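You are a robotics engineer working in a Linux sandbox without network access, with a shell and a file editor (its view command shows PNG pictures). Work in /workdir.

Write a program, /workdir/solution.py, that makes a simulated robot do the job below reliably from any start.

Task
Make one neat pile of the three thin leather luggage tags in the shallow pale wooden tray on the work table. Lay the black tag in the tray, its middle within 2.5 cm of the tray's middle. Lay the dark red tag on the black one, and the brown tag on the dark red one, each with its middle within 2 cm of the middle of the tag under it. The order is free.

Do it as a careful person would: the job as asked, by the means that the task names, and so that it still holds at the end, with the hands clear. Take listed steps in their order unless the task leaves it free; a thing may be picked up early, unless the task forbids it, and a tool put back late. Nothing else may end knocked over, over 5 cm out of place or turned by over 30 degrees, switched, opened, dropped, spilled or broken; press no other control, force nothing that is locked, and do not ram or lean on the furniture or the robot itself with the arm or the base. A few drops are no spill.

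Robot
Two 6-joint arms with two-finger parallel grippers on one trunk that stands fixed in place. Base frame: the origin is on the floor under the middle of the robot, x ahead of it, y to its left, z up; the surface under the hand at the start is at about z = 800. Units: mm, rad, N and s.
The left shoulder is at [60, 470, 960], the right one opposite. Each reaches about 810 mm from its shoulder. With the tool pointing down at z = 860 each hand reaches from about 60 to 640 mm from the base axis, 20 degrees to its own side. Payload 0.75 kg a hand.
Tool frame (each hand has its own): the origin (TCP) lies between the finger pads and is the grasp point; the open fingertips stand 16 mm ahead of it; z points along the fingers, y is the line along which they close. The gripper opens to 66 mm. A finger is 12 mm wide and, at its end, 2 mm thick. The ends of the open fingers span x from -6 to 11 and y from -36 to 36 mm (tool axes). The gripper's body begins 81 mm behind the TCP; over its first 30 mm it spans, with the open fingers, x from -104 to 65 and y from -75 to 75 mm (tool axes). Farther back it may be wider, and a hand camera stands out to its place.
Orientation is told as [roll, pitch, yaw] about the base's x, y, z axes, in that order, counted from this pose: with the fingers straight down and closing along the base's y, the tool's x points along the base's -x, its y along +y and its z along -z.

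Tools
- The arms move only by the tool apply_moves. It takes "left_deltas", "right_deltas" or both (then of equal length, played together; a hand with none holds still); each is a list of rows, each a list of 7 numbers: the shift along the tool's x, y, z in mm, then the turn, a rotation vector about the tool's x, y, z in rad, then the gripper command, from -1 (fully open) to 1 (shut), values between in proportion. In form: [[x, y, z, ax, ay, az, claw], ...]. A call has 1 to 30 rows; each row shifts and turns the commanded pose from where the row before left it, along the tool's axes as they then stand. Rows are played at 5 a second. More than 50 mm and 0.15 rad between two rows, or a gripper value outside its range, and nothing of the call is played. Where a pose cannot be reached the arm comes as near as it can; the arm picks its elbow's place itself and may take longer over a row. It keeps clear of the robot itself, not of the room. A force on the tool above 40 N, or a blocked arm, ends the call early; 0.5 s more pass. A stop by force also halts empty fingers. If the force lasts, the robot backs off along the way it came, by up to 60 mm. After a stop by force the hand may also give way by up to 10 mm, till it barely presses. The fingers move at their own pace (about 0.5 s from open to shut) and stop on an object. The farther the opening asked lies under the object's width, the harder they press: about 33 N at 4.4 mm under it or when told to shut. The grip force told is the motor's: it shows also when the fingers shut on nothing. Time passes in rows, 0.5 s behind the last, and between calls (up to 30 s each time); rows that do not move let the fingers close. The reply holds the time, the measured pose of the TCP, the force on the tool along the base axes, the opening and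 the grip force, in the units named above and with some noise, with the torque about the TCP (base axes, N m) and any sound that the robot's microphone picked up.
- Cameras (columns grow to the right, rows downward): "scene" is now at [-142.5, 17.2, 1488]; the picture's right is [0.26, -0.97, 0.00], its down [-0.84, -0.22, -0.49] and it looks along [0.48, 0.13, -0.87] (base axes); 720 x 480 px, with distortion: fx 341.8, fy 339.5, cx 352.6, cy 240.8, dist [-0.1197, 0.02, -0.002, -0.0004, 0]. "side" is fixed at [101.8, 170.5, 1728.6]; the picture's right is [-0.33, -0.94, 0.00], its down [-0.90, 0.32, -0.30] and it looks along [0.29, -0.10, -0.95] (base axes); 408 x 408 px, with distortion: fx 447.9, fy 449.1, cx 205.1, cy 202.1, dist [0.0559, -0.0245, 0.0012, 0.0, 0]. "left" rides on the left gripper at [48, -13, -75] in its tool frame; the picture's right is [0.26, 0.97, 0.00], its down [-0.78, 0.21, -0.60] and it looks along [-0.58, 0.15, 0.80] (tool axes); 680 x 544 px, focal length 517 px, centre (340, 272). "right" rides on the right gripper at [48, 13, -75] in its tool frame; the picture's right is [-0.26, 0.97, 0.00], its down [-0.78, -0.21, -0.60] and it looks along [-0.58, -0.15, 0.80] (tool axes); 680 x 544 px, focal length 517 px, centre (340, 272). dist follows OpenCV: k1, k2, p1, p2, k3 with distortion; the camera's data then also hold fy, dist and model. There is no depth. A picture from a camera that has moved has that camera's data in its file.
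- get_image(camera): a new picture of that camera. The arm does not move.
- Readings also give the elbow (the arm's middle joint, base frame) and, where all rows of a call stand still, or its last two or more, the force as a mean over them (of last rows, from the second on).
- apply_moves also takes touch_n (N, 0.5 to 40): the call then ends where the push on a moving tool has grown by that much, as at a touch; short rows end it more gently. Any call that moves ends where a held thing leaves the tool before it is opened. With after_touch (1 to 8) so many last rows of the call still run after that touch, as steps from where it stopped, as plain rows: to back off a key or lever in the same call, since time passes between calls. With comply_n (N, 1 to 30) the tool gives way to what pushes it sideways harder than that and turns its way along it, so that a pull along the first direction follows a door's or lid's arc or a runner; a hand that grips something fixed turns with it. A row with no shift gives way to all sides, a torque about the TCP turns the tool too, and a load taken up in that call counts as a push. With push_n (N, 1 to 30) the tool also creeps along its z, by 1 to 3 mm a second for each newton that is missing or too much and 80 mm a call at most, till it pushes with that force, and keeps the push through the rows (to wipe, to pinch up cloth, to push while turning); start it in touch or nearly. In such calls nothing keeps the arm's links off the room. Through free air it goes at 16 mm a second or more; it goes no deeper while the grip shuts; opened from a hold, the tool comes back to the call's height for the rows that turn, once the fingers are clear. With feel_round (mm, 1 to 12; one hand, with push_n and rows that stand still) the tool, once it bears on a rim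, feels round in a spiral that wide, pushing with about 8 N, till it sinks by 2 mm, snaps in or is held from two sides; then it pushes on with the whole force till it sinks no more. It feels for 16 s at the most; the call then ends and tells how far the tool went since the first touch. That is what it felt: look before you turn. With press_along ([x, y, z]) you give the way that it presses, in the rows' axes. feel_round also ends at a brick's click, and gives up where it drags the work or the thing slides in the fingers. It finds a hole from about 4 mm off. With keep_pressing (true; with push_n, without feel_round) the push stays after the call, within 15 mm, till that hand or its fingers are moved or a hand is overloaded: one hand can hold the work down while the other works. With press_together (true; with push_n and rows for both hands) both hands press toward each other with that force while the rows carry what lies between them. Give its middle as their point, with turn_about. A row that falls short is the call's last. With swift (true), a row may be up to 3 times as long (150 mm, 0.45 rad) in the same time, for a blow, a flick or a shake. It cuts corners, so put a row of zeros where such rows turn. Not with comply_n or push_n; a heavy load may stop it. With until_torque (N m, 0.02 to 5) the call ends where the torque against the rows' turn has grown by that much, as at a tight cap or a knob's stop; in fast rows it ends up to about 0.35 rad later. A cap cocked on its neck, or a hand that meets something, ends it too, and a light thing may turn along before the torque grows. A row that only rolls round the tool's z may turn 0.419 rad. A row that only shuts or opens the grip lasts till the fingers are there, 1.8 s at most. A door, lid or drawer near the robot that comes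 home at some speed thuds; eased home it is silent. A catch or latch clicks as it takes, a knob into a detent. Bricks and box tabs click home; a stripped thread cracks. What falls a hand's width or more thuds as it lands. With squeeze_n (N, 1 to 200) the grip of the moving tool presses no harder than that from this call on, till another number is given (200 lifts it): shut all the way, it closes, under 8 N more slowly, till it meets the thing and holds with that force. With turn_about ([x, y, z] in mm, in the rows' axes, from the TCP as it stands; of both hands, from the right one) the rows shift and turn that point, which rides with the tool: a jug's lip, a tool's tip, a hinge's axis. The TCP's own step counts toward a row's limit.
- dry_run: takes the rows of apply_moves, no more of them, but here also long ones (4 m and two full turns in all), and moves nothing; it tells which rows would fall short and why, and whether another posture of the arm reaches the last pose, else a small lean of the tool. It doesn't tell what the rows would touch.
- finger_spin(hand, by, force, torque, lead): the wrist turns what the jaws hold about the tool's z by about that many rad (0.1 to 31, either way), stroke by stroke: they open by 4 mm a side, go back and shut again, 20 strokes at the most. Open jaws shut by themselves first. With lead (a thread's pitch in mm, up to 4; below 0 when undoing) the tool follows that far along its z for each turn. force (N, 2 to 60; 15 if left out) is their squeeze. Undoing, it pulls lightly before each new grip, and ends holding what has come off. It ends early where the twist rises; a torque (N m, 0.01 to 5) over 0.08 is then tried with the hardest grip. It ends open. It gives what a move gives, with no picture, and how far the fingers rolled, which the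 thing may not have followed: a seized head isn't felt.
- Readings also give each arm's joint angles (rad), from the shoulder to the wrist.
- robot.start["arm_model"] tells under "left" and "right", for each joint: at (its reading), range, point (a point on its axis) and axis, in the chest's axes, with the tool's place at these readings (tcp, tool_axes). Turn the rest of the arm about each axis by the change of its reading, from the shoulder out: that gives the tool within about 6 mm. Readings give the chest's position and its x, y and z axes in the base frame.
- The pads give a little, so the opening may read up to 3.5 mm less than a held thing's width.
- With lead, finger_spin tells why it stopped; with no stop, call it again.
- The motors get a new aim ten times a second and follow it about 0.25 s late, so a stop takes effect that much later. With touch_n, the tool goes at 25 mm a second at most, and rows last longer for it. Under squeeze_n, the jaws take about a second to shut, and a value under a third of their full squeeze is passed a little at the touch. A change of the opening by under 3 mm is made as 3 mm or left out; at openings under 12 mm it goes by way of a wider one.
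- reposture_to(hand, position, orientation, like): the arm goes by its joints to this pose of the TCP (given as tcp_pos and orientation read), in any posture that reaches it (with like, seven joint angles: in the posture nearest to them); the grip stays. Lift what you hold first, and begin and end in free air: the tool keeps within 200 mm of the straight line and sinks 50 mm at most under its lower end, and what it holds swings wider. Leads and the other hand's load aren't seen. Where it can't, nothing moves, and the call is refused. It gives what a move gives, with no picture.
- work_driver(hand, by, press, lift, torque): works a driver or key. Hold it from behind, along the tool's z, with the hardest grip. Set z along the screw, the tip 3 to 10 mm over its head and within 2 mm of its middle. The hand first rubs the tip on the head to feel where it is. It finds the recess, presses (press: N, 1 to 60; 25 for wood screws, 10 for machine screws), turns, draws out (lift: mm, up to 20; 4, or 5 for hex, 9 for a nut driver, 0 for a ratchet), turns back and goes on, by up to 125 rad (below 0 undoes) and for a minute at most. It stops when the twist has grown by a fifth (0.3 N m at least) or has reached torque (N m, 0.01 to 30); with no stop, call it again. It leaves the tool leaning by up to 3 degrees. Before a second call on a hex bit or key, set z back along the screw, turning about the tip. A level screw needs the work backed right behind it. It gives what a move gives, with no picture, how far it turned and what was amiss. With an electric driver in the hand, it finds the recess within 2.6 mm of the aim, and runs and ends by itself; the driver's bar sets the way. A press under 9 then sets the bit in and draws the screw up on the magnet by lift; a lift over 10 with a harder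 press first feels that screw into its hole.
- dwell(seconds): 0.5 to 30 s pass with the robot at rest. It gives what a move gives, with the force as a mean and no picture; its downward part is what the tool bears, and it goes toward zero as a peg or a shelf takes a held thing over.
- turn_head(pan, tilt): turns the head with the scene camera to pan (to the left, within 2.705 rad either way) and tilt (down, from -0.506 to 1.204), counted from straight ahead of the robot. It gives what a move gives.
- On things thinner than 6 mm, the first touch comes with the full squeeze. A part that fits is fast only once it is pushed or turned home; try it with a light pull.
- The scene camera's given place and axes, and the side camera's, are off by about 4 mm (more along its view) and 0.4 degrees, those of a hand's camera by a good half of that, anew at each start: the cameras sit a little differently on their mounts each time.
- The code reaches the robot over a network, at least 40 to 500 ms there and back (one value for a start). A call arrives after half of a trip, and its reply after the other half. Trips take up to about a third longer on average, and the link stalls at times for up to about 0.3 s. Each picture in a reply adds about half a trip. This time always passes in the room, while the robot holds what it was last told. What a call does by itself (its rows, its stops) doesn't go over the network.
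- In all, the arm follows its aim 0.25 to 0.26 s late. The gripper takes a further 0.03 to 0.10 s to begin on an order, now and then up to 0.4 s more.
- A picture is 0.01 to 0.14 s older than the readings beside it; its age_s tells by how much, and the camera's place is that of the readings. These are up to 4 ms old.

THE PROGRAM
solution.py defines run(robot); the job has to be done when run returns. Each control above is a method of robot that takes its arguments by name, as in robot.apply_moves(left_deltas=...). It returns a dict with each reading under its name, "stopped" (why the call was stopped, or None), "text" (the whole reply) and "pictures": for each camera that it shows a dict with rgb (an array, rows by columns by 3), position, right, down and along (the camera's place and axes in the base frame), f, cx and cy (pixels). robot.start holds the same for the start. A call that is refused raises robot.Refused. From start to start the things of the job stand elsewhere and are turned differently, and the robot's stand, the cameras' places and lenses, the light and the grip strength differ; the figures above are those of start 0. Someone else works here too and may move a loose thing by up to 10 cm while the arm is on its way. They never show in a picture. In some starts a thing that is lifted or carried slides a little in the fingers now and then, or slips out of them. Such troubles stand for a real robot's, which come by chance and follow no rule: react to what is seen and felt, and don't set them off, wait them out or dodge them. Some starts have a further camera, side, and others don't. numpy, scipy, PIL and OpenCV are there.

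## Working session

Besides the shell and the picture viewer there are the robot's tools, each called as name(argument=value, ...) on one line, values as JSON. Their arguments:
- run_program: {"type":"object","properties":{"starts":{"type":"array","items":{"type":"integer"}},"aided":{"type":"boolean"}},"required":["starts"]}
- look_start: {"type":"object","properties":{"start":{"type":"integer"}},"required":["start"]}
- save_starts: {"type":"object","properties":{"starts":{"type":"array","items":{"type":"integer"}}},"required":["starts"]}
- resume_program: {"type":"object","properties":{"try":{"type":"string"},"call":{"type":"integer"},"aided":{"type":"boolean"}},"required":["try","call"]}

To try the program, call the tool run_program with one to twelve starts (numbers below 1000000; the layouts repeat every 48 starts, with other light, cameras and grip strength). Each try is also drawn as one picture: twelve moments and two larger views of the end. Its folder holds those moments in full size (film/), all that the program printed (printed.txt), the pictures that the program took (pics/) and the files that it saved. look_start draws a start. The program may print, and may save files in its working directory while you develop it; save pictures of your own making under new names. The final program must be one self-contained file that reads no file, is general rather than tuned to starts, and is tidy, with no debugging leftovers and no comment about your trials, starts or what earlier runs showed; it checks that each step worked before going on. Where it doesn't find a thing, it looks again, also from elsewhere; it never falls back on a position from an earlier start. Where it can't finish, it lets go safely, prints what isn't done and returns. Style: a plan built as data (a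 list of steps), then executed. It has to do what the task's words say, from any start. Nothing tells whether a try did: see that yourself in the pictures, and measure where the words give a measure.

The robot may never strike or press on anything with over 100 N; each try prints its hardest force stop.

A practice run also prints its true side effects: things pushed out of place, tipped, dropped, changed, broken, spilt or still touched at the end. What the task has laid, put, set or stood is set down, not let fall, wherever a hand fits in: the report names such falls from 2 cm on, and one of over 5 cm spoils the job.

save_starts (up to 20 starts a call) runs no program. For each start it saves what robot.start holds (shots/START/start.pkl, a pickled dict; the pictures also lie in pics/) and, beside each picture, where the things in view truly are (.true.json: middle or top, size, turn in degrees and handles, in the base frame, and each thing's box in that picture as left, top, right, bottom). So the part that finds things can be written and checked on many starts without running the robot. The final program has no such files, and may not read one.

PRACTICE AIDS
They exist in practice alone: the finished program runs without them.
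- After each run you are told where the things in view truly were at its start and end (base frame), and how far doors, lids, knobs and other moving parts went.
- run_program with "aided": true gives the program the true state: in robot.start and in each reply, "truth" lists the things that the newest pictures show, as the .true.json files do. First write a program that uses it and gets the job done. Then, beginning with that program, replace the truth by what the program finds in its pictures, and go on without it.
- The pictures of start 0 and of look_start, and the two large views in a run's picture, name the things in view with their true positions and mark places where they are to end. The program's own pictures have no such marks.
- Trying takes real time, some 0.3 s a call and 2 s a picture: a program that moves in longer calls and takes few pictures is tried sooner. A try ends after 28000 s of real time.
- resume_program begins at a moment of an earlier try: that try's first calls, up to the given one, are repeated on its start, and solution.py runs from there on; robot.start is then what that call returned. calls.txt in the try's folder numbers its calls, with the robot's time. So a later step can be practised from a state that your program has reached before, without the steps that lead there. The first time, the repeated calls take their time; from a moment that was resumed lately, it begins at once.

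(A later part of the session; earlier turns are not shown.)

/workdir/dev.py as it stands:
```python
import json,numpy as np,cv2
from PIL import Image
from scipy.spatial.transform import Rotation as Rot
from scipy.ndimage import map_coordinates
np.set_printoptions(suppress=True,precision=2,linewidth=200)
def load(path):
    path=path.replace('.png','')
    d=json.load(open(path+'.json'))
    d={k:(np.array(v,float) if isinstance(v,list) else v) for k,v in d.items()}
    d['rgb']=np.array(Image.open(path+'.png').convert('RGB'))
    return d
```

run_program(starts=[961,963,964,966,968,972,974,976,977,989,1000,1004])

```text
start 961: the program ran to its end; ended at 693 s after 452 calls; force stops 0; side effects: none; picture: runs/030_start961/film.png
truly, at the start (base frame, mm): leather luggage tag middle [411.0, 203.0, 802.0], turned 180.0 degrees; leather tag tray middle [547.0, 67.0, 806.0], turned 97.0 degrees; leather luggage tag middle [461.0, -118.0, 802.0], turned 180.0 degrees; leather luggage tag middle [286.0, 356.0, 802.0], turned 180.0 degrees; work table right drawer middle [472.0, -125.0, 694.0], slid to 0.0 (shut 0.0, open 323.0); wool ball middle [630.0, -239.0, 839.0], turned -150.0 degrees; rechargeable battery middle [650.0, 270.0, 817.0], turned -92.0 degrees; rechargeable battery middle [650.0, 350.0, 817.0], turned -96.0 degrees; work table middle drawer middle [472.0, 450.0, 694.0], slid to 0.0 (shut 0.0, open 323.0); rechargeable battery middle [650.0, 443.0, 817.0], turned -88.0 degrees; battery tray middle [680.0, 310.0, 808.0], turned -90.0 degrees; battery tester test button middle [695.0, 88.0, 830.0], slid to -0.0 (shut 0.0, open 3.0); spare battery dish middle [680.0, 443.0, 808.0], turned -90.0 degrees; thimble middle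 [660.0, 515.0, 815.0], turned -90.0 degrees; rechargeable battery middle [710.0, 443.0, 817.0], turned -84.0 degrees; battery tester middle [710.0, 120.0, 822.0], turned -84.0 degrees
truly, at the end (base frame, mm): leather luggage tag middle [552.0, 44.0, 807.0], turned 48.0 degrees; leather tag tray middle [555.0, 50.0, 806.0], turned 97.0 degrees; leather luggage tag middle [553.0, 45.0, 811.0], turned 48.0 degrees; leather luggage tag middle [554.0, 44.0, 816.0], turned 48.0 degrees; work table middle drawer middle [472.0, 450.0, 694.0], slid to 0.0 (shut 0.0, open 323.0); rechargeable battery middle [650.0, 350.0, 817.0], turned -96.0 degrees; rechargeable battery middle [650.0, 443.0, 817.0], turned -88.0 degrees; wool ball middle [630.0, -239.0, 839.0], turned -150.0 degrees; rechargeable battery middle [650.0, 270.0, 817.0], turned -92.0 degrees; thimble middle [660.0, 515.0, 815.0], turned -90.0 degrees; spare battery dish middle [680.0, 443.0, 808.0], turned -90.0 degrees; battery tray middle [680.0, 310.0, 808.0], turned -90.0 degrees; flower brooch middle [660.0, 575.0, 809.0], turned -90.0 degrees; rechargeable battery middle [710.0, 443.0, 817.0], turned -84.0 degrees; jewellery tray middle [660.0, 580.0, 806.0], turned -90.0 degrees; work table right drawer middle [472.0, -125.0, 694.0], slid to 0.0 (shut 0.0, open 323.0)
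truly, parts that move: work table right drawer slides from 0 (shut) to 323 (open) mm: 0 at the start, 0 to 0 on the way, 0 at the end; work table middle drawer slides from 0 (shut) to 323 (open) mm: 0 at the start, 0 to 0 on the way, 0 at the end; battery tester test button slides from 0 (shut) to 3 (open) mm: -0 at the start, -0 to -0 on the way, -0 at the end; battery tester bay contact spring slides from 0 (shut) to 3 (open) mm: -0 at the start, -0 to -0 on the way, -0 at the end; camping lantern switch slides from 0 (shut) to 24 (open) mm: 0 at the start, 0 to 0 on the way, 0 at the end; eyelet press lever turns from 0 (shut) to 55 (open) degrees: -0 at the start, -0 to -0 on the way, -0 at the end
Setback: the tag slipped out of the fingers.
Setback: stopped in row 6 (left hand): the held thing left the tool; the commanded pose is now the measured one.
Setback: stopped in row 3 (left hand): the held thing left the tool; the commanded pose is now the measured one.
The three tags are piled in the tray.

start 963: the program ran to its end; ended at 206 s after 161 calls; force stops 0; side effects: none; picture: runs/030_start963/film.png
truly, at the start (base frame, mm): leather luggage tag middle [338.0, 70.0, 802.0], turned 180.0 degrees; leather tag tray middle [442.0, 70.0, 806.0], turned 90.0 degrees; leather luggage tag middle [344.0, -221.0, 802.0], turned 180.0 degrees; leather luggage tag middle [319.0, 329.0, 802.0], turned 180.0 degrees; work table right drawer middle [472.0, -75.0, 694.0], slid to 0.0 (shut 0.0, open 323.0); battery tester test button middle [695.0, 138.0, 830.0], slid to -0.0 (shut 0.0, open 3.0); rechargeable battery middle [650.0, 320.0, 817.0], turned -92.0 degrees; wool ball middle [562.0, -300.0, 839.0], turned -150.0 degrees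; battery tester middle [710.0, 170.0, 822.0], turned -84.0 degrees; battery tester bay contact spring middle [735.0, 197.0, 838.0], slid to -0.0 (shut 0.0, open 3.0)
truly, at the end (base frame, mm): leather luggage tag middle [439.0, 68.0, 807.0], turned -179.0 degrees; leather tag tray middle [440.0, 70.0, 806.0], turned 90.0 degrees; leather luggage tag middle [438.0, 63.0, 811.0], turned -180.0 degrees; leather luggage tag middle [441.0, 63.0, 816.0], turned -180.0 degrees; wool ball middle [562.0, -300.0, 839.0], turned -150.0 degrees; work table middle drawer middle [472.0, 500.0, 694.0], slid to 0.0 (shut 0.0, open 323.0); rechargeable battery middle [650.0, 400.0, 817.0], turned -96.0 degrees; rechargeable battery middle [650.0, 320.0, 817.0], turned -92.0 degrees; rechargeable battery middle [650.0, 493.0, 817.0], turned -88.0 degrees; battery tray middle [680.0, 360.0, 808.0], turned -90.0 degrees; spare battery dish middle [680.0, 493.0, 808.0], turned -90.0 degrees; thimble middle [660.0, 565.0, 815.0], turned -90.0 degrees; rechargeable battery middle [710.0, 493.0, 817.0], turned -84.0 degrees; jewellery tray middle [660.0, 630.0, 806.0], turned -90.0 degrees
truly, parts that move: work table right drawer slides from 0 (shut) to 323 (open) mm: 0 at the start, 0 to 0 on the way, 0 at the end; battery tester test button slides from 0 (shut) to 3 (open) mm: -0 at the start, -0 to -0 on the way, -0 at the end; battery tester bay contact spring slides from 0 (shut) to 3 (open) mm: -0 at the start, -0 to -0 on the way, -0 at the end; work table middle drawer slides from 0 (shut) to 323 (open) mm: 0 at the start, 0 to 0 on the way, 0 at the end
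The three tags are piled in the tray.

start 964: the program ran to its end; ended at 202 s after 168 calls; force stops 0; side effects: none; picture: runs/030_start964/film.png
truly, at the start (base frame, mm): leather luggage tag middle [460.0, 19.0, 802.0], turned 180.0 degrees; leather tag tray middle [586.0, 107.0, 806.0], turned 87.0 degrees; leather luggage tag middle [539.0, -111.0, 802.0], turned 180.0 degrees; leather luggage tag middle [389.0, 383.0, 802.0], turned 180.0 degrees; rechargeable battery middle [700.0, 270.0, 817.0], turned -92.0 degrees; work table right drawer middle [522.0, -125.0, 694.0], slid to 0.0 (shut 0.0, open 323.0); rechargeable battery middle [700.0, 350.0, 817.0], turned -96.0 degrees; battery tray middle [730.0, 310.0, 808.0], turned -90.0 degrees; work table middle drawer middle [522.0, 450.0, 694.0], slid to 0.0 (shut 0.0, open 323.0); wool ball middle [680.0, -254.0, 839.0], turned -150.0 degrees; rechargeable battery middle [700.0, 443.0, 817.0], turned -88.0 degrees; battery tester test button middle [745.0, 88.0, 830.0], slid to -0.0 (shut 0.0, open 3.0); battery tester middle [760.0, 120.0, 822.0], turned -84.0 degrees; battery tester bay contact spring middle [785.0, 147.0, 838.0], slid to -0.0 (shut 0.0, open 3.0)
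truly, at the end (base frame, mm): leather luggage tag middle [585.0, 100.0, 807.0], turned -142.0 degrees; leather tag tray middle [586.0, 107.0, 806.0], turned 87.0 degrees; leather luggage tag middle [583.0, 102.0, 811.0], turned -142.0 degrees; leather luggage tag middle [585.0, 102.0, 816.0], turned -142.0 degrees; work table middle drawer middle [522.0, 450.0, 694.0], slid to 0.0 (shut 0.0, open 323.0); wool ball middle [680.0, -254.0, 839.0], turned -150.0 degrees; rechargeable battery middle [700.0, 350.0, 817.0], turned -96.0 degrees; rechargeable battery middle [700.0, 443.0, 817.0], turned -88.0 degrees; rechargeable battery middle [700.0, 270.0, 817.0], turned -92.0 degrees; thimble middle [710.0, 515.0, 815.0], turned -90.0 degrees; spare battery dish middle [730.0, 443.0, 808.0], turned -90.0 degrees; battery tray middle [730.0, 310.0, 808.0], turned -90.0 degrees; work table right drawer middle [522.0, -125.0, 694.0], slid to 0.0 (shut 0.0, open 323.0); flower brooch middle [710.0, 575.0, 809.0], turned -90.0 degrees
truly, parts that move: work table right drawer slides from 0 (shut) to 323 (open) mm: 0 at the start, 0 to 0 on the way, 0 at the end; work table middle drawer slides from 0 (shut) to 323 (open) mm: 0 at the start, 0 to 0 on the way, 0 at the end; battery tester test button slides from 0 (shut) to 3 (open) mm: -0 at the start, -0 to -0 on the way, -0 at the end; battery tester bay contact spring slides from 0 (shut) to 3 (open) mm: -0 at the start, -0 to -0 on the way, -0 at the end; camping lantern battery cover turns from 0 (shut) to 88 (open) degrees: -0 at the start, -0 to -0 on the way, -0 at the end; wool winder crank turns from 0 (shut) to 360 (open) degrees: 0 at the start, 0 to 0 on the way, 0 at the end; wool winder spindle turns from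 0 (shut) to 360 (open) degrees: 0 at the start, 0 to 0 on the way, 0 at the end; eyelet press lever turns from 0 (shut) to 55 (open) degrees: -0 at the start, -0 to -0 on the way, -0 at the end
Setback: the hand camera does not see the black tag where it was.
The three tags are piled in the tray.

start 966: the program ran to its end; ended at 158 s after 115 calls; force stops 0; side effects: none; picture: runs/030_start966/film.png
truly, at the start (base frame, mm): leather luggage tag middle [370.0, -80.0, 802.0], turned -180.0 degrees; leather tag tray middle [568.0, -21.0, 806.0], turned -43.0 degrees; leather luggage tag middle [365.0, -204.0, 802.0], turned -180.0 degrees; leather luggage tag middle [364.0, 147.0, 802.0], turned -180.0 degrees; wool ball middle [617.0, -350.0, 839.0], turned -150.0 degrees; work table right drawer middle [522.0, -125.0, 694.0], slid to 0.0 (shut 0.0, open 323.0); battery tester test button middle [745.0, 89.0, 830.0], slid to -0.0 (shut 0.0, open 3.0); rechargeable battery middle [700.0, 270.0, 817.0], turned -92.0 degrees
truly, at the end (base frame, mm): leather luggage tag middle [558.0, -14.0, 806.0], turned 128.0 degrees; leather tag tray middle [568.0, -21.0, 806.0], turned -43.0 degrees; leather luggage tag middle [556.0, -11.0, 811.0], turned 128.0 degrees; leather luggage tag middle [558.0, -15.0, 816.0], turned 128.0 degrees; wool ball middle [617.0, -350.0, 839.0], turned -150.0 degrees; work table middle drawer middle [522.0, 450.0, 694.0], slid to 0.0 (shut 0.0, open 323.0); rechargeable battery middle [700.0, 443.0, 817.0], turned -88.0 degrees; rechargeable battery middle [700.0, 350.0, 817.0], turned -96.0 degrees; rechargeable battery middle [700.0, 270.0, 817.0], turned -92.0 degrees; thimble middle [710.0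, 515.0, 815.0], turned -90.0 degrees; spare battery dish middle [730.0, 443.0, 808.0], turned -90.0 degrees; battery tray middle [730.0, 310.0, 808.0], turned -90.0 degrees; work table right drawer middle [522.0, -125.0, 694.0], slid to 0.0 (shut 0.0, open 323.0); flower brooch middle [710.0, 575.0, 809.0], turned -90.0 degrees
truly, parts that move: work table right drawer slides from 0 (shut) to 323 (open) mm: 0 at the start, 0 to 0 on the way, 0 at the end; battery tester test button slides from 0 (shut) to 3 (open) mm: -0 at the start, -0 to -0 on the way, -0 at the end; work table middle drawer slides from 0 (shut) to 323 (open) mm: 0 at the start, 0 to 0 on the way, 0 at the end; eyelet press lever turns from 0 (shut) to 55 (open) degrees: -0 at the start, -0 to -0 on the way, -0 at the end; battery tester bay contact spring slides from 0 (shut) to 3 (open) mm: -0 at the start, -0 to -0 on the way, -0 at the end
The three tags are piled in the tray.

start 968: the program ran to its end; ended at 190 s after 170 calls; force stops 0; side effects: none; picture: runs/030_start968/film.png
truly, at the start (base frame, mm): leather luggage tag middle [300.0, 77.0, 802.0], turned 180.0 degrees; leather tag tray middle [555.0, -45.0, 806.0], turned -71.0 degrees; leather luggage tag middle [379.0, -89.0, 802.0], turned 180.0 degrees; leather luggage tag middle [228.0, 251.0, 802.0], turned -180.0 degrees; work table right drawer middle [422.0, -75.0, 694.0], slid to 0.0 (shut 0.0, open 323.0); wool ball middle [580.0, -341.0, 839.0], turned -150.0 degrees; battery tester test button middle [645.0, 138.0, 830.0], slid to -0.0 (shut 0.0, open 3.0)
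truly, at the end (base frame, mm): leather luggage tag middle [550.0, -43.0, 807.0], turned 132.0 degrees; leather tag tray middle [554.0, -45.0, 806.0], turned -71.0 degrees; leather luggage tag middle [550.0, -43.0, 811.0], turned 131.0 degrees; leather luggage tag middle [552.0, -43.0, 816.0], turned 130.0 degrees; wool ball middle [580.0, -341.0, 839.0], turned -150.0 degrees; rechargeable battery middle [600.0, 400.0, 817.0], turned -96.0 degrees; rechargeable battery middle [600.0, 320.0, 817.0], turned -92.0 degrees; work table middle drawer middle [422.0, 500.0, 694.0], slid to 0.0 (shut 0.0, open 323.0); rechargeable battery middle [600.0, 493.0, 817.0], turned -88.0 degrees; battery tray middle [630.0, 360.0, 808.0], turned -90.0 degrees; spare battery dish middle [630.0, 493.0, 808.0], turned -90.0 degrees; thimble middle [610.0, 565.0, 815.0], turned -90.0 degrees; rechargeable battery middle [660.0, 493.0, 817.0], turned -84.0 degrees; jewellery tray middle [610.0, 630.0, 806.0], turned -90.0 degrees; wool winder crank middle [745.0, -424.0, 874.0], turned to 0.0 degrees (shut 0.0, open 360.0); battery tester middle [660.0, 170.0, 822.0], turned -84.0 degrees
truly, parts that move: work table right drawer slides from 0 (shut) to 323 (open) mm: 0 at the start, 0 to 0 on the way, 0 at the end; battery tester test button slides from 0 (shut) to 3 (open) mm: -0 at the start, -0 to -0 on the way, -0 at the end; work table middle drawer slides from 0 (shut) to 323 (open) mm: 0 at the start, 0 to 0 on the way, 0 at the end; battery tester bay contact spring slides from 0 (shut) to 3 (open) mm: -0 at the start, -0 to -0 on the way, -0 at the end; wool winder crank turns from 0 (shut) to 360 (open) degrees: 0 at the start, 0 to 0 on the way, 0 at the end; eyelet press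 lever turns from 0 (shut) to 55 (open) degrees: -0 at the start, -0 to -0 on the way, -0 at the end
Setback: the hand camera does not see the brown tag where it was.
The three tags are piled in the tray.

start 972: the program ran to its end; ended at 232 s after 171 calls; force stops 0; side effects: none; picture: runs/030_start972/film.png
truly, at the start (base frame, mm): leather luggage tag middle [363.0, 201.0, 802.0], turned 180.0 degrees; leather tag tray middle [559.0, 180.0, 806.0], turned 107.0 degrees; leather luggage tag middle [473.0, -107.0, 802.0], turned 180.0 degrees; leather luggage tag middle [339.0, 330.0, 802.0], turned 180.0 degrees; work table right drawer middle [522.0, -125.0, 694.0], slid to 0.0 (shut 0.0, open 323.0); wool ball middle [680.0, -221.0, 839.0], turned -150.0 degrees; rechargeable battery middle [700.0, 350.0, 817.0], turned -96.0 degrees; rechargeable battery middle [700.0, 270.0, 817.0], turned -92.0 degrees; work table middle drawer middle [522.0, 450.0, 694.0], slid to 0.0 (shut 0.0, open 323.0); rechargeable battery middle [700.0, 443.0, 817.0], turned -88.0 degrees; battery tester test button middle [745.0, 88.0, 830.0], slid to -0.0 (shut 0.0, open 3.0); battery tray middle [730.0, 310.0, 808.0], turned -90.0 degrees
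truly, at the end (base frame, mm): leather luggage tag middle [554.0, 177.0, 807.0], turned -162.0 degrees; leather tag tray middle [559.0, 180.0, 806.0], turned 107.0 degrees; leather luggage tag middle [555.0, 178.0, 811.0], turned -161.0 degrees; leather luggage tag middle [558.0, 180.0, 816.0], turned -162.0 degrees; work table middle drawer middle [522.0, 450.0, 694.0], slid to 0.0 (shut 0.0, open 323.0); rechargeable battery middle [700.0, 443.0, 817.0], turned -88.0 degrees; rechargeable battery middle [700.0, 350.0, 817.0], turned -96.0 degrees; wool ball middle [680.0, -221.0, 839.0], turned -150.0 degrees; rechargeable battery middle [700.0, 270.0, 817.0], turned -92.0 degrees; thimble middle [710.0, 515.0, 815.0], turned -90.0 degrees; spare battery dish middle [730.0, 443.0, 808.0], turned -90.0 degrees; battery tray middle [730.0, 310.0, 808.0], turned -90.0 degrees; flower brooch middle [710.0, 575.0, 809.0], turned -90.0 degrees; work table right drawer middle [522.0, -125.0, 694.0], slid to 0.0 (shut 0.0, open 323.0); jewellery tray middle [710.0, 580.0, 806.0], turned -90.0 degrees
truly, parts that move: work table right drawer slides from 0 (shut) to 323 (open) mm: 0 at the start, 0 to 0 on the way, 0 at the end; work table middle drawer slides from 0 (shut) to 323 (open) mm: 0 at the start, 0 to 0 on the way, 0 at the end; battery tester test button slides from 0 (shut) to 3 (open) mm: -0 at the start, -0 to -0 on the way, -0 at the end; battery tester bay contact spring slides from 0 (shut) to 3 (open) mm: -0 at the start, -0 to -0 on the way, -0 at the end; camping lantern battery cover turns from 0 (shut) to 88 (open) degrees: -0 at the start, -0 to -0 on the way, -0 at the end
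Setback: the hand camera does not see the black tag where it was.
The three tags are piled in the tray.

start 974: the program ran to its end; ended at 146 s after 123 calls; force stops 0; side effects: none; picture: runs/030_start974/film.png
truly, at the start (base frame, mm): leather luggage tag middle [371.0, -13.0, 802.0], turned 180.0 degrees; leather tag tray middle [538.0, -117.0, 806.0], turned -14.0 degrees; leather luggage tag middle [395.0, -266.0, 802.0], turned 180.0 degrees; leather luggage tag middle [360.0, 138.0, 802.0], turned 180.0 degrees; wool ball middle [592.0, -400.0, 839.0], turned -150.0 degrees; work table right drawer middle [472.0, -175.0, 694.0], slid to 0.0 (shut 0.0, open 323.0)
truly, at the end (base frame, mm): leather luggage tag middle [538.0, -117.0, 807.0], turned 79.0 degrees; leather tag tray middle [538.0, -117.0, 806.0], turned -14.0 degrees; leather luggage tag middle [537.0, -117.0, 811.0], turned 79.0 degrees; leather luggage tag middle [534.0, -118.0, 816.0], turned 79.0 degrees; wool ball middle [592.0, -400.0, 839.0], turned -150.0 degrees; work table middle drawer middle [472.0, 400.0, 694.0], slid to 0.0 (shut 0.0, open 323.0); rechargeable battery middle [650.0, 393.0, 817.0], turned -88.0 degrees; rechargeable battery middle [650.0, 300.0, 817.0], turned -96.0 degrees; thimble middle [660.0, 465.0, 815.0], turned -90.0 degrees; spare battery dish middle [680.0, 393.0, 808.0], turned -90.0 degrees; flower brooch middle [660.0, 525.0, 809.0], turned -90.0 degrees; jewellery tray middle [660.0, 530.0, 806.0], turned -90.0 degrees; work table right drawer middle [472.0, -175.0, 694.0], slid to 0.0 (shut 0.0, open 323.0); rechargeable battery middle [650.0, 220.0, 817.0], turned -92.0 degrees; rechargeable battery middle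 [710.0, 393.0, 817.0], turned -84.0 degrees; baby's bangle middle [660.0, 585.0, 808.0], turned -90.0 degrees
truly, parts that move: work table right drawer slides from 0 (shut) to 323 (open) mm: 0 at the start, 0 to 0 on the way, 0 at the end; work table middle drawer slides from 0 (shut) to 323 (open) mm: 0 at the start, 0 to 0 on the way, 0 at the end; battery tester test button slides from 0 (shut) to 3 (open) mm: -0 at the start, -0 to -0 on the way, -0 at the end; battery tester bay contact spring slides from 0 (shut) to 3 (open) mm: -0 at the start, -0 to -0 on the way, -0 at the end
The three tags are piled in the tray.

start 976: the program ran to its end; ended at 221 s after 169 calls; force stops 0; side effects: none; picture: runs/030_start976/film.png
truly, at the start (base frame, mm): leather luggage tag middle [270.0, -43.0, 802.0], turned 180.0 degrees; leather tag tray middle [572.0, -24.0, 806.0], turned 154.0 degrees; leather luggage tag middle [294.0, -192.0, 802.0], turned 180.0 degrees; leather luggage tag middle [416.0, 211.0, 802.0], turned 180.0 degrees; work table right drawer middle [422.0, -75.0, 694.0], slid to 0.0 (shut 0.0, open 323.0); battery tester test button middle [645.0, 138.0, 830.0], slid to -0.0 (shut 0.0, open 3.0); wool ball middle [580.0, -337.0, 839.0], turned -150.0 degrees
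truly, at the end (base frame, mm): leather luggage tag middle [571.0, -28.0, 807.0], turned 135.0 degrees; leather tag tray middle [572.0, -24.0, 806.0], turned 154.0 degrees; leather luggage tag middle [568.0, -27.0, 811.0], turned 135.0 degrees; leather luggage tag middle [564.0, -26.0, 816.0], turned 134.0 degrees; wool ball middle [580.0, -337.0, 839.0], turned -150.0 degrees; rechargeable battery middle [600.0, 400.0, 817.0], turned -96.0 degrees; rechargeable battery middle [600.0, 320.0, 817.0], turned -92.0 degrees; work table middle drawer middle [422.0, 500.0, 694.0], slid to 0.0 (shut 0.0, open 323.0); rechargeable battery middle [600.0, 493.0, 817.0], turned -88.0 degrees; battery tray middle [630.0, 360.0, 808.0], turned -90.0 degrees; spare battery dish middle [630.0, 493.0, 808.0], turned -90.0 degrees; thimble middle [610.0, 565.0, 815.0], turned -90.0 degrees; rechargeable battery middle [660.0, 493.0, 817.0], turned -84.0 degrees; jewellery tray middle [610.0, 630.0, 806.0], turned -90.0 degrees; wool winder crank middle [745.0, -424.0, 874.0], turned to 0.0 degrees (shut 0.0, open 360.0); battery tester middle [660.0, 170.0, 822.0], turned -84.0 degrees
truly, parts that move: work table right drawer slides from 0 (shut) to 323 (open) mm: 0 at the start, 0 to 0 on the way, 0 at the end; battery tester test button slides from 0 (shut) to 3 (open) mm: -0 at the start, -0 to -0 on the way, -0 at the end; work table middle drawer slides from 0 (shut) to 323 (open) mm: 0 at the start, 0 to 0 on the way, 0 at the end; battery tester bay contact spring slides from 0 (shut) to 3 (open) mm: -0 at the start, -0 to -0 on the way, -0 at the end; wool winder crank turns from 0 (shut) to 360 (open) degrees: 0 at the start, 0 to 0 on the way, 0 at the end; eyelet press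 lever turns from 0 (shut) to 55 (open) degrees: -0 at the start, -0 to -0 on the way, -0 at the end
Setback: the hand camera does not see the black tag where it was.
The three tags are piled in the tray.

start 977: the program ran to its end; ended at 213 s after 166 calls; force stops 0; side effects: none; picture: runs/030_start977/film.png
truly, at the start (base frame, mm): leather luggage tag middle [327.0, -85.0, 802.0], turned -180.0 degrees; leather tag tray middle [523.0, 92.0, 806.0], turned -166.0 degrees; leather luggage tag middle [447.0, -238.0, 802.0], turned -180.0 degrees; leather luggage tag middle [483.0, 248.0, 802.0], turned -180.0 degrees; work table right drawer middle [472.0, -125.0, 694.0], slid to 0.0 (shut 0.0, open 323.0); wool ball middle [675.0, -350.0, 839.0], turned -150.0 degrees; battery tester test button middle [695.0, 89.0, 830.0], slid to -0.0 (shut 0.0, open 3.0); rechargeable battery middle [650.0, 270.0, 817.0], turned -92.0 degrees
truly, at the end (base frame, mm): leather luggage tag middle [531.0, 91.0, 807.0], turned -77.0 degrees; leather tag tray middle [523.0, 92.0, 806.0], turned -166.0 degrees; leather luggage tag middle [529.0, 94.0, 811.0], turned -77.0 degrees; leather luggage tag middle [527.0, 95.0, 816.0], turned -76.0 degrees; work table middle drawer middle [472.0, 450.0, 694.0], slid to 0.0 (shut 0.0, open 323.0); rechargeable battery middle [650.0, 443.0, 817.0], turned -88.0 degrees; rechargeable battery middle [650.0, 350.0, 817.0], turned -96.0 degrees; wool ball middle [675.0, -350.0, 839.0], turned -150.0 degrees; rechargeable battery middle [650.0, 270.0, 817.0], turned -92.0 degrees; thimble middle [660.0, 515.0, 815.0], turned -90.0 degrees; spare battery dish middle [680.0, 443.0, 808.0], turned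 -90.0 degrees; battery tray middle [680.0, 310.0, 808.0], turned -90.0 degrees; flower brooch middle [660.0, 575.0, 809.0], turned -90.0 degrees; rechargeable battery middle [710.0, 443.0, 817.0], turned -84.0 degrees; jewellery tray middle [660.0, 580.0, 806.0], turned -90.0 degrees; work table right drawer middle [472.0, -125.0, 694.0], slid to 0.0 (shut 0.0, open 323.0)
truly, parts that move: work table right drawer slides from 0 (shut) to 323 (open) mm: 0 at the start, 0 to 0 on the way, 0 at the end; battery tester test button slides from 0 (shut) to 3 (open) mm: -0 at the start, -0 to -0 on the way, -0 at the end; work table middle drawer slides from 0 (shut) to 323 (open) mm: 0 at the start, 0 to 0 on the way, 0 at the end; battery tester bay contact spring slides from 0 (shut) to 3 (open) mm: -0 at the start, -0 to -0 on the way, -0 at the end; camping lantern switch slides from 0 (shut) to 24 (open) mm: 0 at the start, 0 to 0 on the way, 0 at the end; battery charger front bay contact spring slides from 0 (shut) to 3 (open) mm: -0 at the start, -0 to -0 on the way, -0 at the end; wool winder crank turns from 0 (shut) to 360 (open) degrees: 0 at the start, 0 to 0 on the way, 0 at the end
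The three tags are piled in the tray.

start 989: the program ran to its end; ended at 181 s after 138 calls; force stops 0; side effects: none; picture: runs/030_start989/film.png
truly, at the start (base frame, mm): leather luggage tag middle [264.0, 65.0, 802.0], turned -180.0 degrees; leather tag tray middle [555.0, -10.0, 806.0], turned -160.0 degrees; leather luggage tag middle [318.0, -147.0, 802.0], turned -180.0 degrees; leather luggage tag middle [313.0, 244.0, 802.0], turned -180.0 degrees; work table right drawer middle [422.0, -75.0, 694.0], slid to 0.0 (shut 0.0, open 323.0)
truly, at the end (base frame, mm): leather luggage tag middle [552.0, -12.0, 807.0], turned -130.0 degrees; leather tag tray middle [554.0, -11.0, 806.0], turned -160.0 degrees; leather luggage tag middle [551.0, -10.0, 811.0], turned -130.0 degrees; leather luggage tag middle [553.0, -11.0, 816.0], turned -130.0 degrees; wool ball middle [580.0, -341.0, 839.0], turned -150.0 degrees; rechargeable battery middle [600.0, 400.0, 817.0], turned -96.0 degrees; rechargeable battery middle [600.0, 320.0, 817.0], turned -92.0 degrees; rechargeable battery middle [600.0, 493.0, 817.0], turned -88.0 degrees; work table middle drawer middle [422.0, 500.0, 694.0], slid to 0.0 (shut 0.0, open 323.0); battery tray middle [630.0, 360.0, 808.0], turned -90.0 degrees; spare battery dish middle [630.0, 493.0, 808.0], turned -90.0 degrees; thimble middle [610.0, 565.0, 815.0], turned -90.0 degrees; rechargeable battery middle [660.0, 493.0, 817.0], turned -84.0 degrees; flower brooch middle [610.0, 625.0, 809.0], turned -90.0 degrees; jewellery tray middle [610.0, 630.0, 806.0], turned -90.0 degrees; wool winder crank middle [745.0, -423.0, 874.0], turned to 0.0 degrees (shut 0.0, open 360.0)
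truly, parts that move: work table right drawer slides from 0 (shut) to 323 (open) mm: 0 at the start, 0 to 0 on the way, 0 at the end; work table middle drawer slides from 0 (shut) to 323 (open) mm: 0 at the start, 0 to 0 on the way, 0 at the end; battery tester bay contact spring slides from 0 (shut) to 3 (open) mm: -0 at the start, -0 to -0 on the way, -0 at the end; wool winder crank turns from 0 (shut) to 360 (open) degrees: 0 at the start, 0 to 0 on the way, 0 at the end; battery tester test button slides from 0 (shut) to 3 (open) mm: -0 at the start, -0 to -0 on the way, -0 at the end; eyelet press lever turns from 0 (shut) to 55 (open) degrees: -0 at the start, -0 to -0 on the way, -0 at the end; battery charger front bay contact spring slides from 0 (shut) to 3 (open) mm: -0 at the start, -0 to -0 on the way, -0 at the end
Setback: the hand camera does not see the black tag where it was.
The three tags are piled in the tray.

start 1000: the program ran to its end; ended at 179 s after 161 calls; force stops 0; side effects: none; picture: runs/030_start1000/film.png
truly, at the start (base frame, mm): leather luggage tag middle [353.0, 74.0, 802.0], turned 180.0 degrees; leather tag tray middle [560.0, 163.0, 806.0], turned -106.0 degrees; leather luggage tag middle [435.0, -93.0, 802.0], turned 180.0 degrees; leather luggage tag middle [372.0, 408.0, 802.0], turned 180.0 degrees; work table right drawer middle [522.0, -75.0, 694.0], slid to 0.0 (shut 0.0, open 323.0); wool ball middle [680.0, -191.0, 839.0], turned -150.0 degrees
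truly, at the end (base frame, mm): leather luggage tag middle [559.0, 156.0, 807.0], turned -125.0 degrees; leather tag tray middle [560.0, 163.0, 806.0], turned -106.0 degrees; leather luggage tag middle [560.0, 152.0, 811.0], turned -126.0 degrees; leather luggage tag middle [557.0, 154.0, 816.0], turned -125.0 degrees; work table middle drawer middle [522.0, 500.0, 694.0], slid to 0.0 (shut 0.0, open 323.0); rechargeable battery middle [700.0, 400.0, 817.0], turned -96.0 degrees; rechargeable battery middle [700.0, 320.0, 817.0], turned -92.0 degrees; rechargeable battery middle [700.0, 493.0, 817.0], turned -88.0 degrees; wool ball middle [680.0, -191.0, 839.0], turned -150.0 degrees; battery tray middle [730.0, 360.0, 808.0], turned -90.0 degrees; spare battery dish middle [730.0, 493.0, 808.0], turned -90.0 degrees; thimble middle [710.0, 565.0, 815.0], turned -90.0 degrees
truly, parts that move: work table right drawer slides from 0 (shut) to 323 (open) mm: 0 at the start, 0 to 0 on the way, 0 at the end; work table middle drawer slides from 0 (shut) to 323 (open) mm: 0 at the start, 0 to 0 on the way, 0 at the end; battery tester test button slides from 0 (shut) to 3 (open) mm: -0 at the start, -0 to -0 on the way, -0 at the end; battery tester bay contact spring slides from 0 (shut) to 3 (open) mm: -0 at the start, -0 to -0 on the way, -0 at the end; battery charger front bay contact spring slides from 0 (shut) to 3 (open) mm: -0 at the start, -0 to -0 on the way, -0 at the end
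The three tags are piled in the tray.

start 1004: the program ran to its end; ended at 236 s after 172 calls; force stops 0; side effects: none; picture: runs/030_start1004/film.png
truly, at the start (base frame, mm): leather luggage tag middle [280.0, -35.0, 802.0], turned 180.0 degrees; leather tag tray middle [467.0, 101.0, 806.0], turned 95.0 degrees; leather luggage tag middle [346.0, -193.0, 802.0], turned 180.0 degrees; leather luggage tag middle [379.0, 358.0, 802.0], turned 180.0 degrees; wool ball middle [580.0, -293.0, 839.0], turned -150.0 degrees; work table right drawer middle [422.0, -125.0, 694.0], slid to 0.0 (shut 0.0, open 323.0); rechargeable battery middle [600.0, 270.0, 817.0], turned -92.0 degrees; battery tester test button middle [645.0, 88.0, 830.0], slid to -0.0 (shut 0.0, open 3.0); battery tester middle [660.0, 120.0, 822.0], turned -84.0 degrees; battery tester bay contact spring middle [685.0, 147.0, 838.0], slid to -0.0 (shut 0.0, open 3.0); rechargeable battery middle [600.0, 350.0, 817.0], turned -96.0 degrees; battery tray middle [630.0, 310.0, 808.0], turned -90.0 degrees
truly, at the end (base frame, mm): leather luggage tag middle [465.0, 102.0, 807.0], turned 137.0 degrees; leather tag tray middle [468.0, 100.0, 806.0], turned 95.0 degrees; leather luggage tag middle [466.0, 103.0, 811.0], turned 136.0 degrees; leather luggage tag middle [466.0, 93.0, 816.0], turned 136.0 degrees; wool ball middle [580.0, -293.0, 839.0], turned -150.0 degrees; rechargeable battery middle [600.0, 350.0, 817.0], turned -96.0 degrees; rechargeable battery middle [600.0, 443.0, 817.0], turned -88.0 degrees; work table middle drawer middle [422.0, 450.0, 694.0], slid to 0.0 (shut 0.0, open 323.0); rechargeable battery middle [600.0, 270.0, 817.0], turned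 -92.0 degrees; thimble middle [610.0, 515.0, 815.0], turned -90.0 degrees; spare battery dish middle [630.0, 443.0, 808.0], turned -90.0 degrees; battery tray middle [630.0, 310.0, 808.0], turned -90.0 degrees; rechargeable battery middle [660.0, 443.0, 817.0], turned -84.0 degrees; flower brooch middle [610.0, 575.0, 809.0], turned -90.0 degrees; jewellery tray middle [610.0, 580.0, 806.0], turned -90.0 degrees; baby's bangle middle [610.0, 635.0, 808.0], turned -90.0 degrees
truly, parts that move: work table right drawer slides from 0 (shut) to 323 (open) mm: 0 at the start, 0 to 0 on the way, 0 at the end; battery tester test button slides from 0 (shut) to 3 (open) mm: -0 at the start, -0 to -0 on the way, -0 at the end; battery tester bay contact spring slides from 0 (shut) to 3 (open) mm: -0 at the start, -0 to -0 on the way, -0 at the end; work table middle drawer slides from 0 (shut) to 323 (open) mm: 0 at the start, 0 to 0 on the way, 0 at the end; wool winder crank turns from 0 (shut) to 360 (open) degrees: 0 at the start, 0 to 0 on the way, 0 at the end; camping lantern battery cover turns from 0 (shut) to 88 (open) degrees: -0 at the start, -0 to -0 on the way, -0 at the end; camping lantern switch slides from 0 (shut) to 24 (open) mm: 0 at the start, 0 to 0 on the way, 0 at the end
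The three tags are piled in the tray.
```

```bash
cd /workdir && md5sum solution.py final_v3.py && python t35.py 030 2>&1 | tail -60; ls runs/030_start961; cat runs/030_start961/printed.txt
```

```text
9bd3a3d116354b8e4d218279b15d24a9  solution.py
9bd3a3d116354b8e4d218279b15d24a9  final_v3.py
030_start1000 bla 354,74>773,189>564,156>773,186 | dar 434,-93>443,-31>569,153 | bro 375,407>572,155 over [-0.0, -0.0]
030_start1004 bla 274,-37>462,99 | dar 340,-195>324,-105>485,102>469,99 | bro 373,355>471,92 over [1.5, 6.3]
030_start961 bla 405,208>541,75>412,72>548,50 | dar 453,-112>400,-6>546,76>587,8>570,5>535,-7>389,-58>554,51 | bro 281,362>548,84>407,93>325,43>560,49 over [-0.0, -0.1]
030_start963 bla 340,72>446,71 | dar 344,-217>347,-104>447,67 | bro 324,331>454,67 over [0.0, 1.5]
030_start964 bla 464,16>451,114>594,98 | dar 544,-114>440,-54>598,100 | bro 392,379>603,101 over [-0.0, 0.0]
030_start966 bla 372,-81>564,-17 | dar 367,-204>569,-15 | bro 365,145>573,-16 over [-0.0, -0.0]
030_start968 bla 303,78>556,-42 | dar 382,-88>561,-42 | bro 231,250>269,208>302,138>568,-42 over [-0.1, -0.0]
030_start972 bla 360,197>346,116>558,175 | dar 469,-110>445,-30>563,177 | bro 338,325>567,179 over [-0.1, 1.6]
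030_start974 bla 363,-7>531,-113 | dar 384,-259>535,-114 | bro 354,143>537,-116 over [-0.6, -0.0]
030_start976 bla 272,-52>342,-56>578,-39 | dar 296,-202>582,-38 | bro 419,201>396,89>582,-38 over [-0.0, -0.0]
030_start977 bla 329,-80>569,101>541,98 | dar 451,-234>394,-54>544,101 | bro 489,260>547,105 over [-0.0, 2.5]
030_start989 bla 265,57>356,32>559,-19 | dar 320,-154>561,-17 | bro 313,236>568,-18 over [-0.0, 1.6]
calls.txt
film
film.png
pics
printed.txt
solution.py
Setback: the tag slipped out of the fingers.
Setback: stopped in row 6 (left hand): the held thing left the tool; the commanded pose is now the measured one.
Setback: stopped in row 3 (left hand): the held thing left the tool; the commanded pose is now the measured one.
The three tags are piled in the tray.
```

View /workdir/pics/v.png

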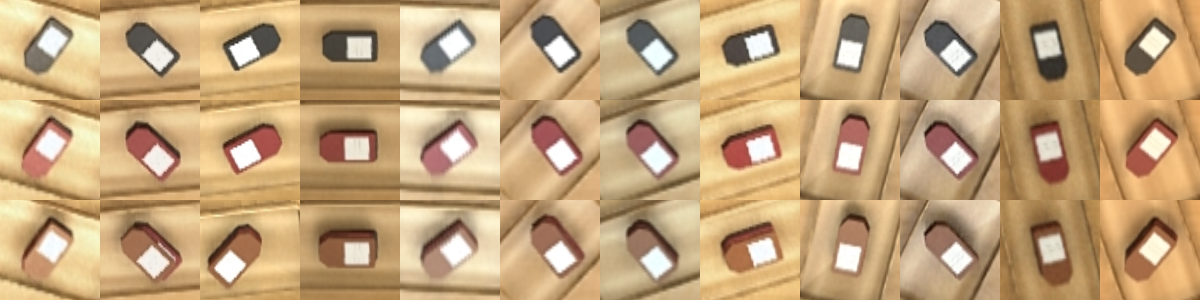

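View /workdir/runs/030_start961/film.png

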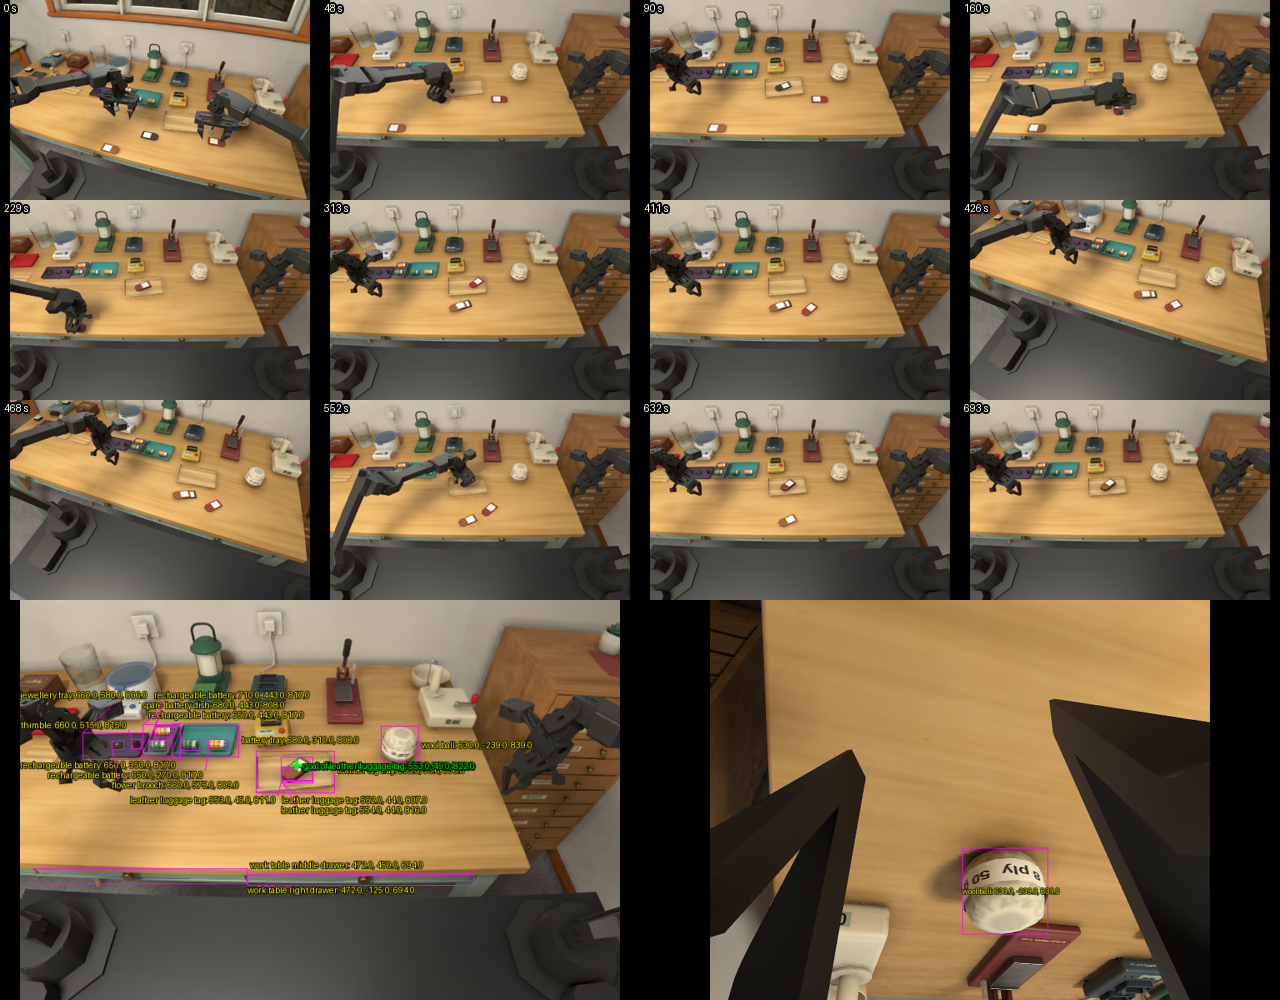

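```bash
cd /workdir && cat t35.py; ls runs/030_start961/pics | head -30; ls runs/030_start961/pics | wc -l; wc -l runs/030_start961/calls.txt
```

```text
import glob,sys,re
from dev import load
from solution import *
from multiprocessing import Pool
def one(r):
    cv2.setNumThreads(1)
    ps=sorted(glob.glob(r+'/pics/*_scene.png'))[1:]
    tray=TableMap(View(load(ps[0]))).tray(); crops={}; hist={c:[] for c in PILE}; over={}
    for p in ps:
        m=TableMap(View(load(p))); s=m.tags()
        for c,t in s.items():
            if not hist[c] or np.linalg.norm(hist[c][-1]-t[:2,3])>12: hist[c].append(t[:2,3].round())
            if apart(t,tray)<40 and (c not in crops or c=='brown') and (m.kinds_at(at_height(grid(np.arange(-90,90,3),np.arange(-90,90,3))+tray[:2,3],810))['wood']>.5).mean()>.7:
                crops[c]=m.view.colours(at_height(grid(np.arange(-75,75,1.5),np.arange(-75,75,1.5))+tray[:2,3],812))
                k=PILE.index(c)
                if k: over[c]=round(m.overhang(m.raised(t,4+5*k),k+1),1)
    return r[5:]+' '+' | '.join(c[:3]+' '+'>'.join(f'{x[0]:.0f},{x[1]:.0f}' for x in h) for c,h in hist.items())+f' over {list(map(float,over.values()))}',np.vstack([crops.get(c,np.zeros((100,100,3),np.uint8)) for c in PILE])
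with Pool(4) as P: R=P.map(one,sorted(glob.glob(f'runs/{sys.argv[1]}_*')))
for r in R: print(r[0])
cv2.imwrite('pics/v.png',np.hstack([r[1] for r in R])[...,::-1])
000_left.json
000_left.png
000_right.json
000_right.png
000_scene.json
000_scene.png
000_side.json
000_side.png
005_scene.json
005_scene.png
007_left.json
007_left.png
010_left.json
010_left.png
012_left.json
012_left.png
014_left.json
014_left.png
033_left.json
033_left.png
036_left.json
036_left.png
046_scene.json
046_scene.png
047_left.json
047_left.png
068_left.json
068_left.png
070_scene.json
070_scene.png
228
452 runs/030_start961/calls.txt
```

```bash
cd /workdir && awk '{print}' runs/030_start961/calls.txt | cut -c1-170 | sed -n 130,290p; ls runs/030_start961/pics/*.png | xargs -n1 basename | tr '\n' ' '
```

```text
130 200.4 s apply_moves
131 200.9 s get_image
132 205.3 s apply_moves
133 205.7 s get_image
134 212.7 s apply_moves
135 213.1 s get_image
136 215.3 s apply_moves
137 215.7 s get_image
138 217.4 s apply_moves
139 217.8 s get_image
140 220.0 s apply_moves
141 221.1 s apply_moves
142 222.2 s apply_moves
143 223.3 s apply_moves
144 224.4 s apply_moves
145 225.5 s apply_moves
146 226.7 s apply_moves
147 227.1 s get_image
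148 228.9 s apply_moves
149 230.4 s apply_moves
150 230.8 s get_image
151 233.8 s apply_moves
152 236.6 s apply_moves
153 239.3 s apply_moves
154 242.1 s apply_moves
155 244.7 s apply_moves
156 247.5 s apply_moves
157 248.7 s apply_moves
158 250.6 s apply_moves
159 252.5 s apply_moves
160 254.1 s apply_moves
161 258.2 s apply_moves
162 258.6 s get_image
163 263.4 s apply_moves
164 263.8 s get_image
165 266.0 s apply_moves
166 266.4 s get_image
167 268.2 s apply_moves
168 268.6 s get_image
169 270.9 s apply_moves
170 272.0 s apply_moves
171 273.1 s apply_moves
172 274.2 s apply_moves
173 275.4 s apply_moves
174 276.5 s apply_moves
175 277.8 s apply_moves
176 278.2 s get_image
177 280.2 s apply_moves
178 281.7 s apply_moves
179 283.1 s apply_moves
180 283.6 s get_image
181 285.8 s apply_moves
182 287.9 s apply_moves
183 288.3 s get_image
184 290.5 s apply_moves
185 292.7 s apply_moves
186 293.8 s apply_moves
187 295.0 s apply_moves
188 296.1 s apply_moves
189 297.2 s apply_moves
190 298.4 s apply_moves
191 299.5 s apply_moves
192 301.3 s apply_moves
193 303.2 s apply_moves
194 304.7 s apply_moves
195 306.4 s apply_moves
196 306.8 s get_image
197 310.6 s apply_moves
198 311.0 s get_image
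199 312.7 s get_image
200 317.5 s apply_moves
201 317.9 s get_image
202 320.5 s apply_moves
203 320.9 s get_image
204 322.9 s apply_moves
205 323.2 s get_image
206 325.8 s apply_moves
207 326.9 s apply_moves
208 328.1 s apply_moves
209 329.2 s apply_moves
210 330.2 s apply_moves
211 330.6 s get_image
212 332.5 s apply_moves
213 334.0 s apply_moves
214 335.3 s apply_moves
215 335.7 s get_image
216 339.2 s apply_moves
217 340.3 s apply_moves
218 342.2 s apply_moves
219 344.1 s apply_moves
220 345.6 s apply_moves
221 350.1 s apply_moves
222 350.5 s get_image
223 355.5 s apply_moves
224 355.9 s get_image
225 358.3 s apply_moves
226 358.7 s get_image
227 360.7 s apply_moves
228 361.1 s get_image
229 363.5 s apply_moves
230 364.6 s apply_moves
231 365.8 s apply_moves
232 366.9 s apply_moves
233 368.0 s apply_moves
234 369.1 s apply_moves
235 370.2 s apply_moves
236 371.3 s apply_moves
237 372.6 s apply_moves
238 373.0 s get_image
239 374.8 s apply_moves
240 376.3 s apply_moves
241 377.6 s apply_moves
242 378.0 s get_image
243 380.3 s apply_moves
244 382.2 s apply_moves
245 382.6 s get_image
246 384.6 s apply_moves
247 386.3 s apply_moves
248 388.4 s apply_moves
249 389.6 s apply_moves
250 390.7 s apply_moves
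251 391.7 s apply_moves
252 392.8 s apply_moves
253 393.9 s apply_moves
254 395.0 s apply_moves
255 396.2 s apply_moves
256 397.5 s apply_moves
257 399.5 s apply_moves
258 401.4 s apply_moves
259 402.9 s apply_moves
260 405.1 s apply_moves
261 405.5 s get_image
262 410.2 s apply_moves
263 410.6 s get_image
264 413.6 s turn_head
265 414.0 s get_image
266 417.1 s turn_head
267 417.5 s get_image
268 419.2 s get_image
269 422.1 s turn_head
270 422.5 s get_image
271 425.4 s turn_head
272 425.8 s get_image
273 428.9 s turn_head
274 429.3 s get_image
275 431.0 s get_image
276 435.6 s apply_moves
277 436.0 s get_image
278 438.3 s apply_moves
279 438.7 s get_image
280 440.6 s apply_moves
281 441.0 s get_image
282 443.3 s apply_moves
283 444.4 s apply_moves
284 445.5 s apply_moves
285 446.6 s apply_moves
286 447.7 s apply_moves
287 448.8 s apply_moves
288 449.2 s get_image
289 451.1 s apply_moves
290 453.9 s apply_moves
000_left.png 000_right.png 000_scene.png 000_side.png 005_scene.png 007_left.png 010_left.png 012_left.png 014_left.png 033_left.png 036_left.png 046_scene.png 047_left.png 068_left.png 070_scene.png 072_right.png 075_right.png 077_right.png 079_right.png 087_right.png 092_right.png 098_right.png 117_right.png 119_scene.png 121_left.png 124_left.png 126_left.png 133_left.png 137_left.png 142_scene.png 143_left.png 156_left.png 159_scene.png 161_left.png 163_left.png 166_left.png 174_left.png 178_left.png 192_scene.png 194_left.png 196_left.png 198_left.png 207_left.png 211_left.png 215_left.png 229_left.png 231_scene.png 232_scene.png 234_left.png 236_left.png 238_left.png 245_left.png 249_left.png 257_scene.png 259_left.png 261_left.png 263_left.png 274_left.png 278_left.png 281_left.png 298_left.png 301_scene.png 303_scene.png 305_scene.png 306_side.png 308_scene.png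 310_scene.png 312_scene.png 313_side.png 315_left.png 317_left.png 319_left.png 326_left.png 335_scene.png 337_scene.png 339_scene.png 340_side.png 342_left.png 344_left.png 346_left.png 353_left.png 356_left.png 359_left.png 372_left.png 375_scene.png 376_scene.png 378_left.png 380_left.png 382_left.png 389_left.png 393_left.png 397_scene.png 398_left.png 413_left.png 415_scene.png 417_left.png 419_left.png 421_left.png 427_left.png 431_left.png 435_scene.png 436_left.png 449_left.png 451_scene.png 453_left.png 455_left.png 457_left.png 463_left.png 466_left.png 470_scene.png 471_left.png 490_left.png 492_scene.png 493_scene.png 
```

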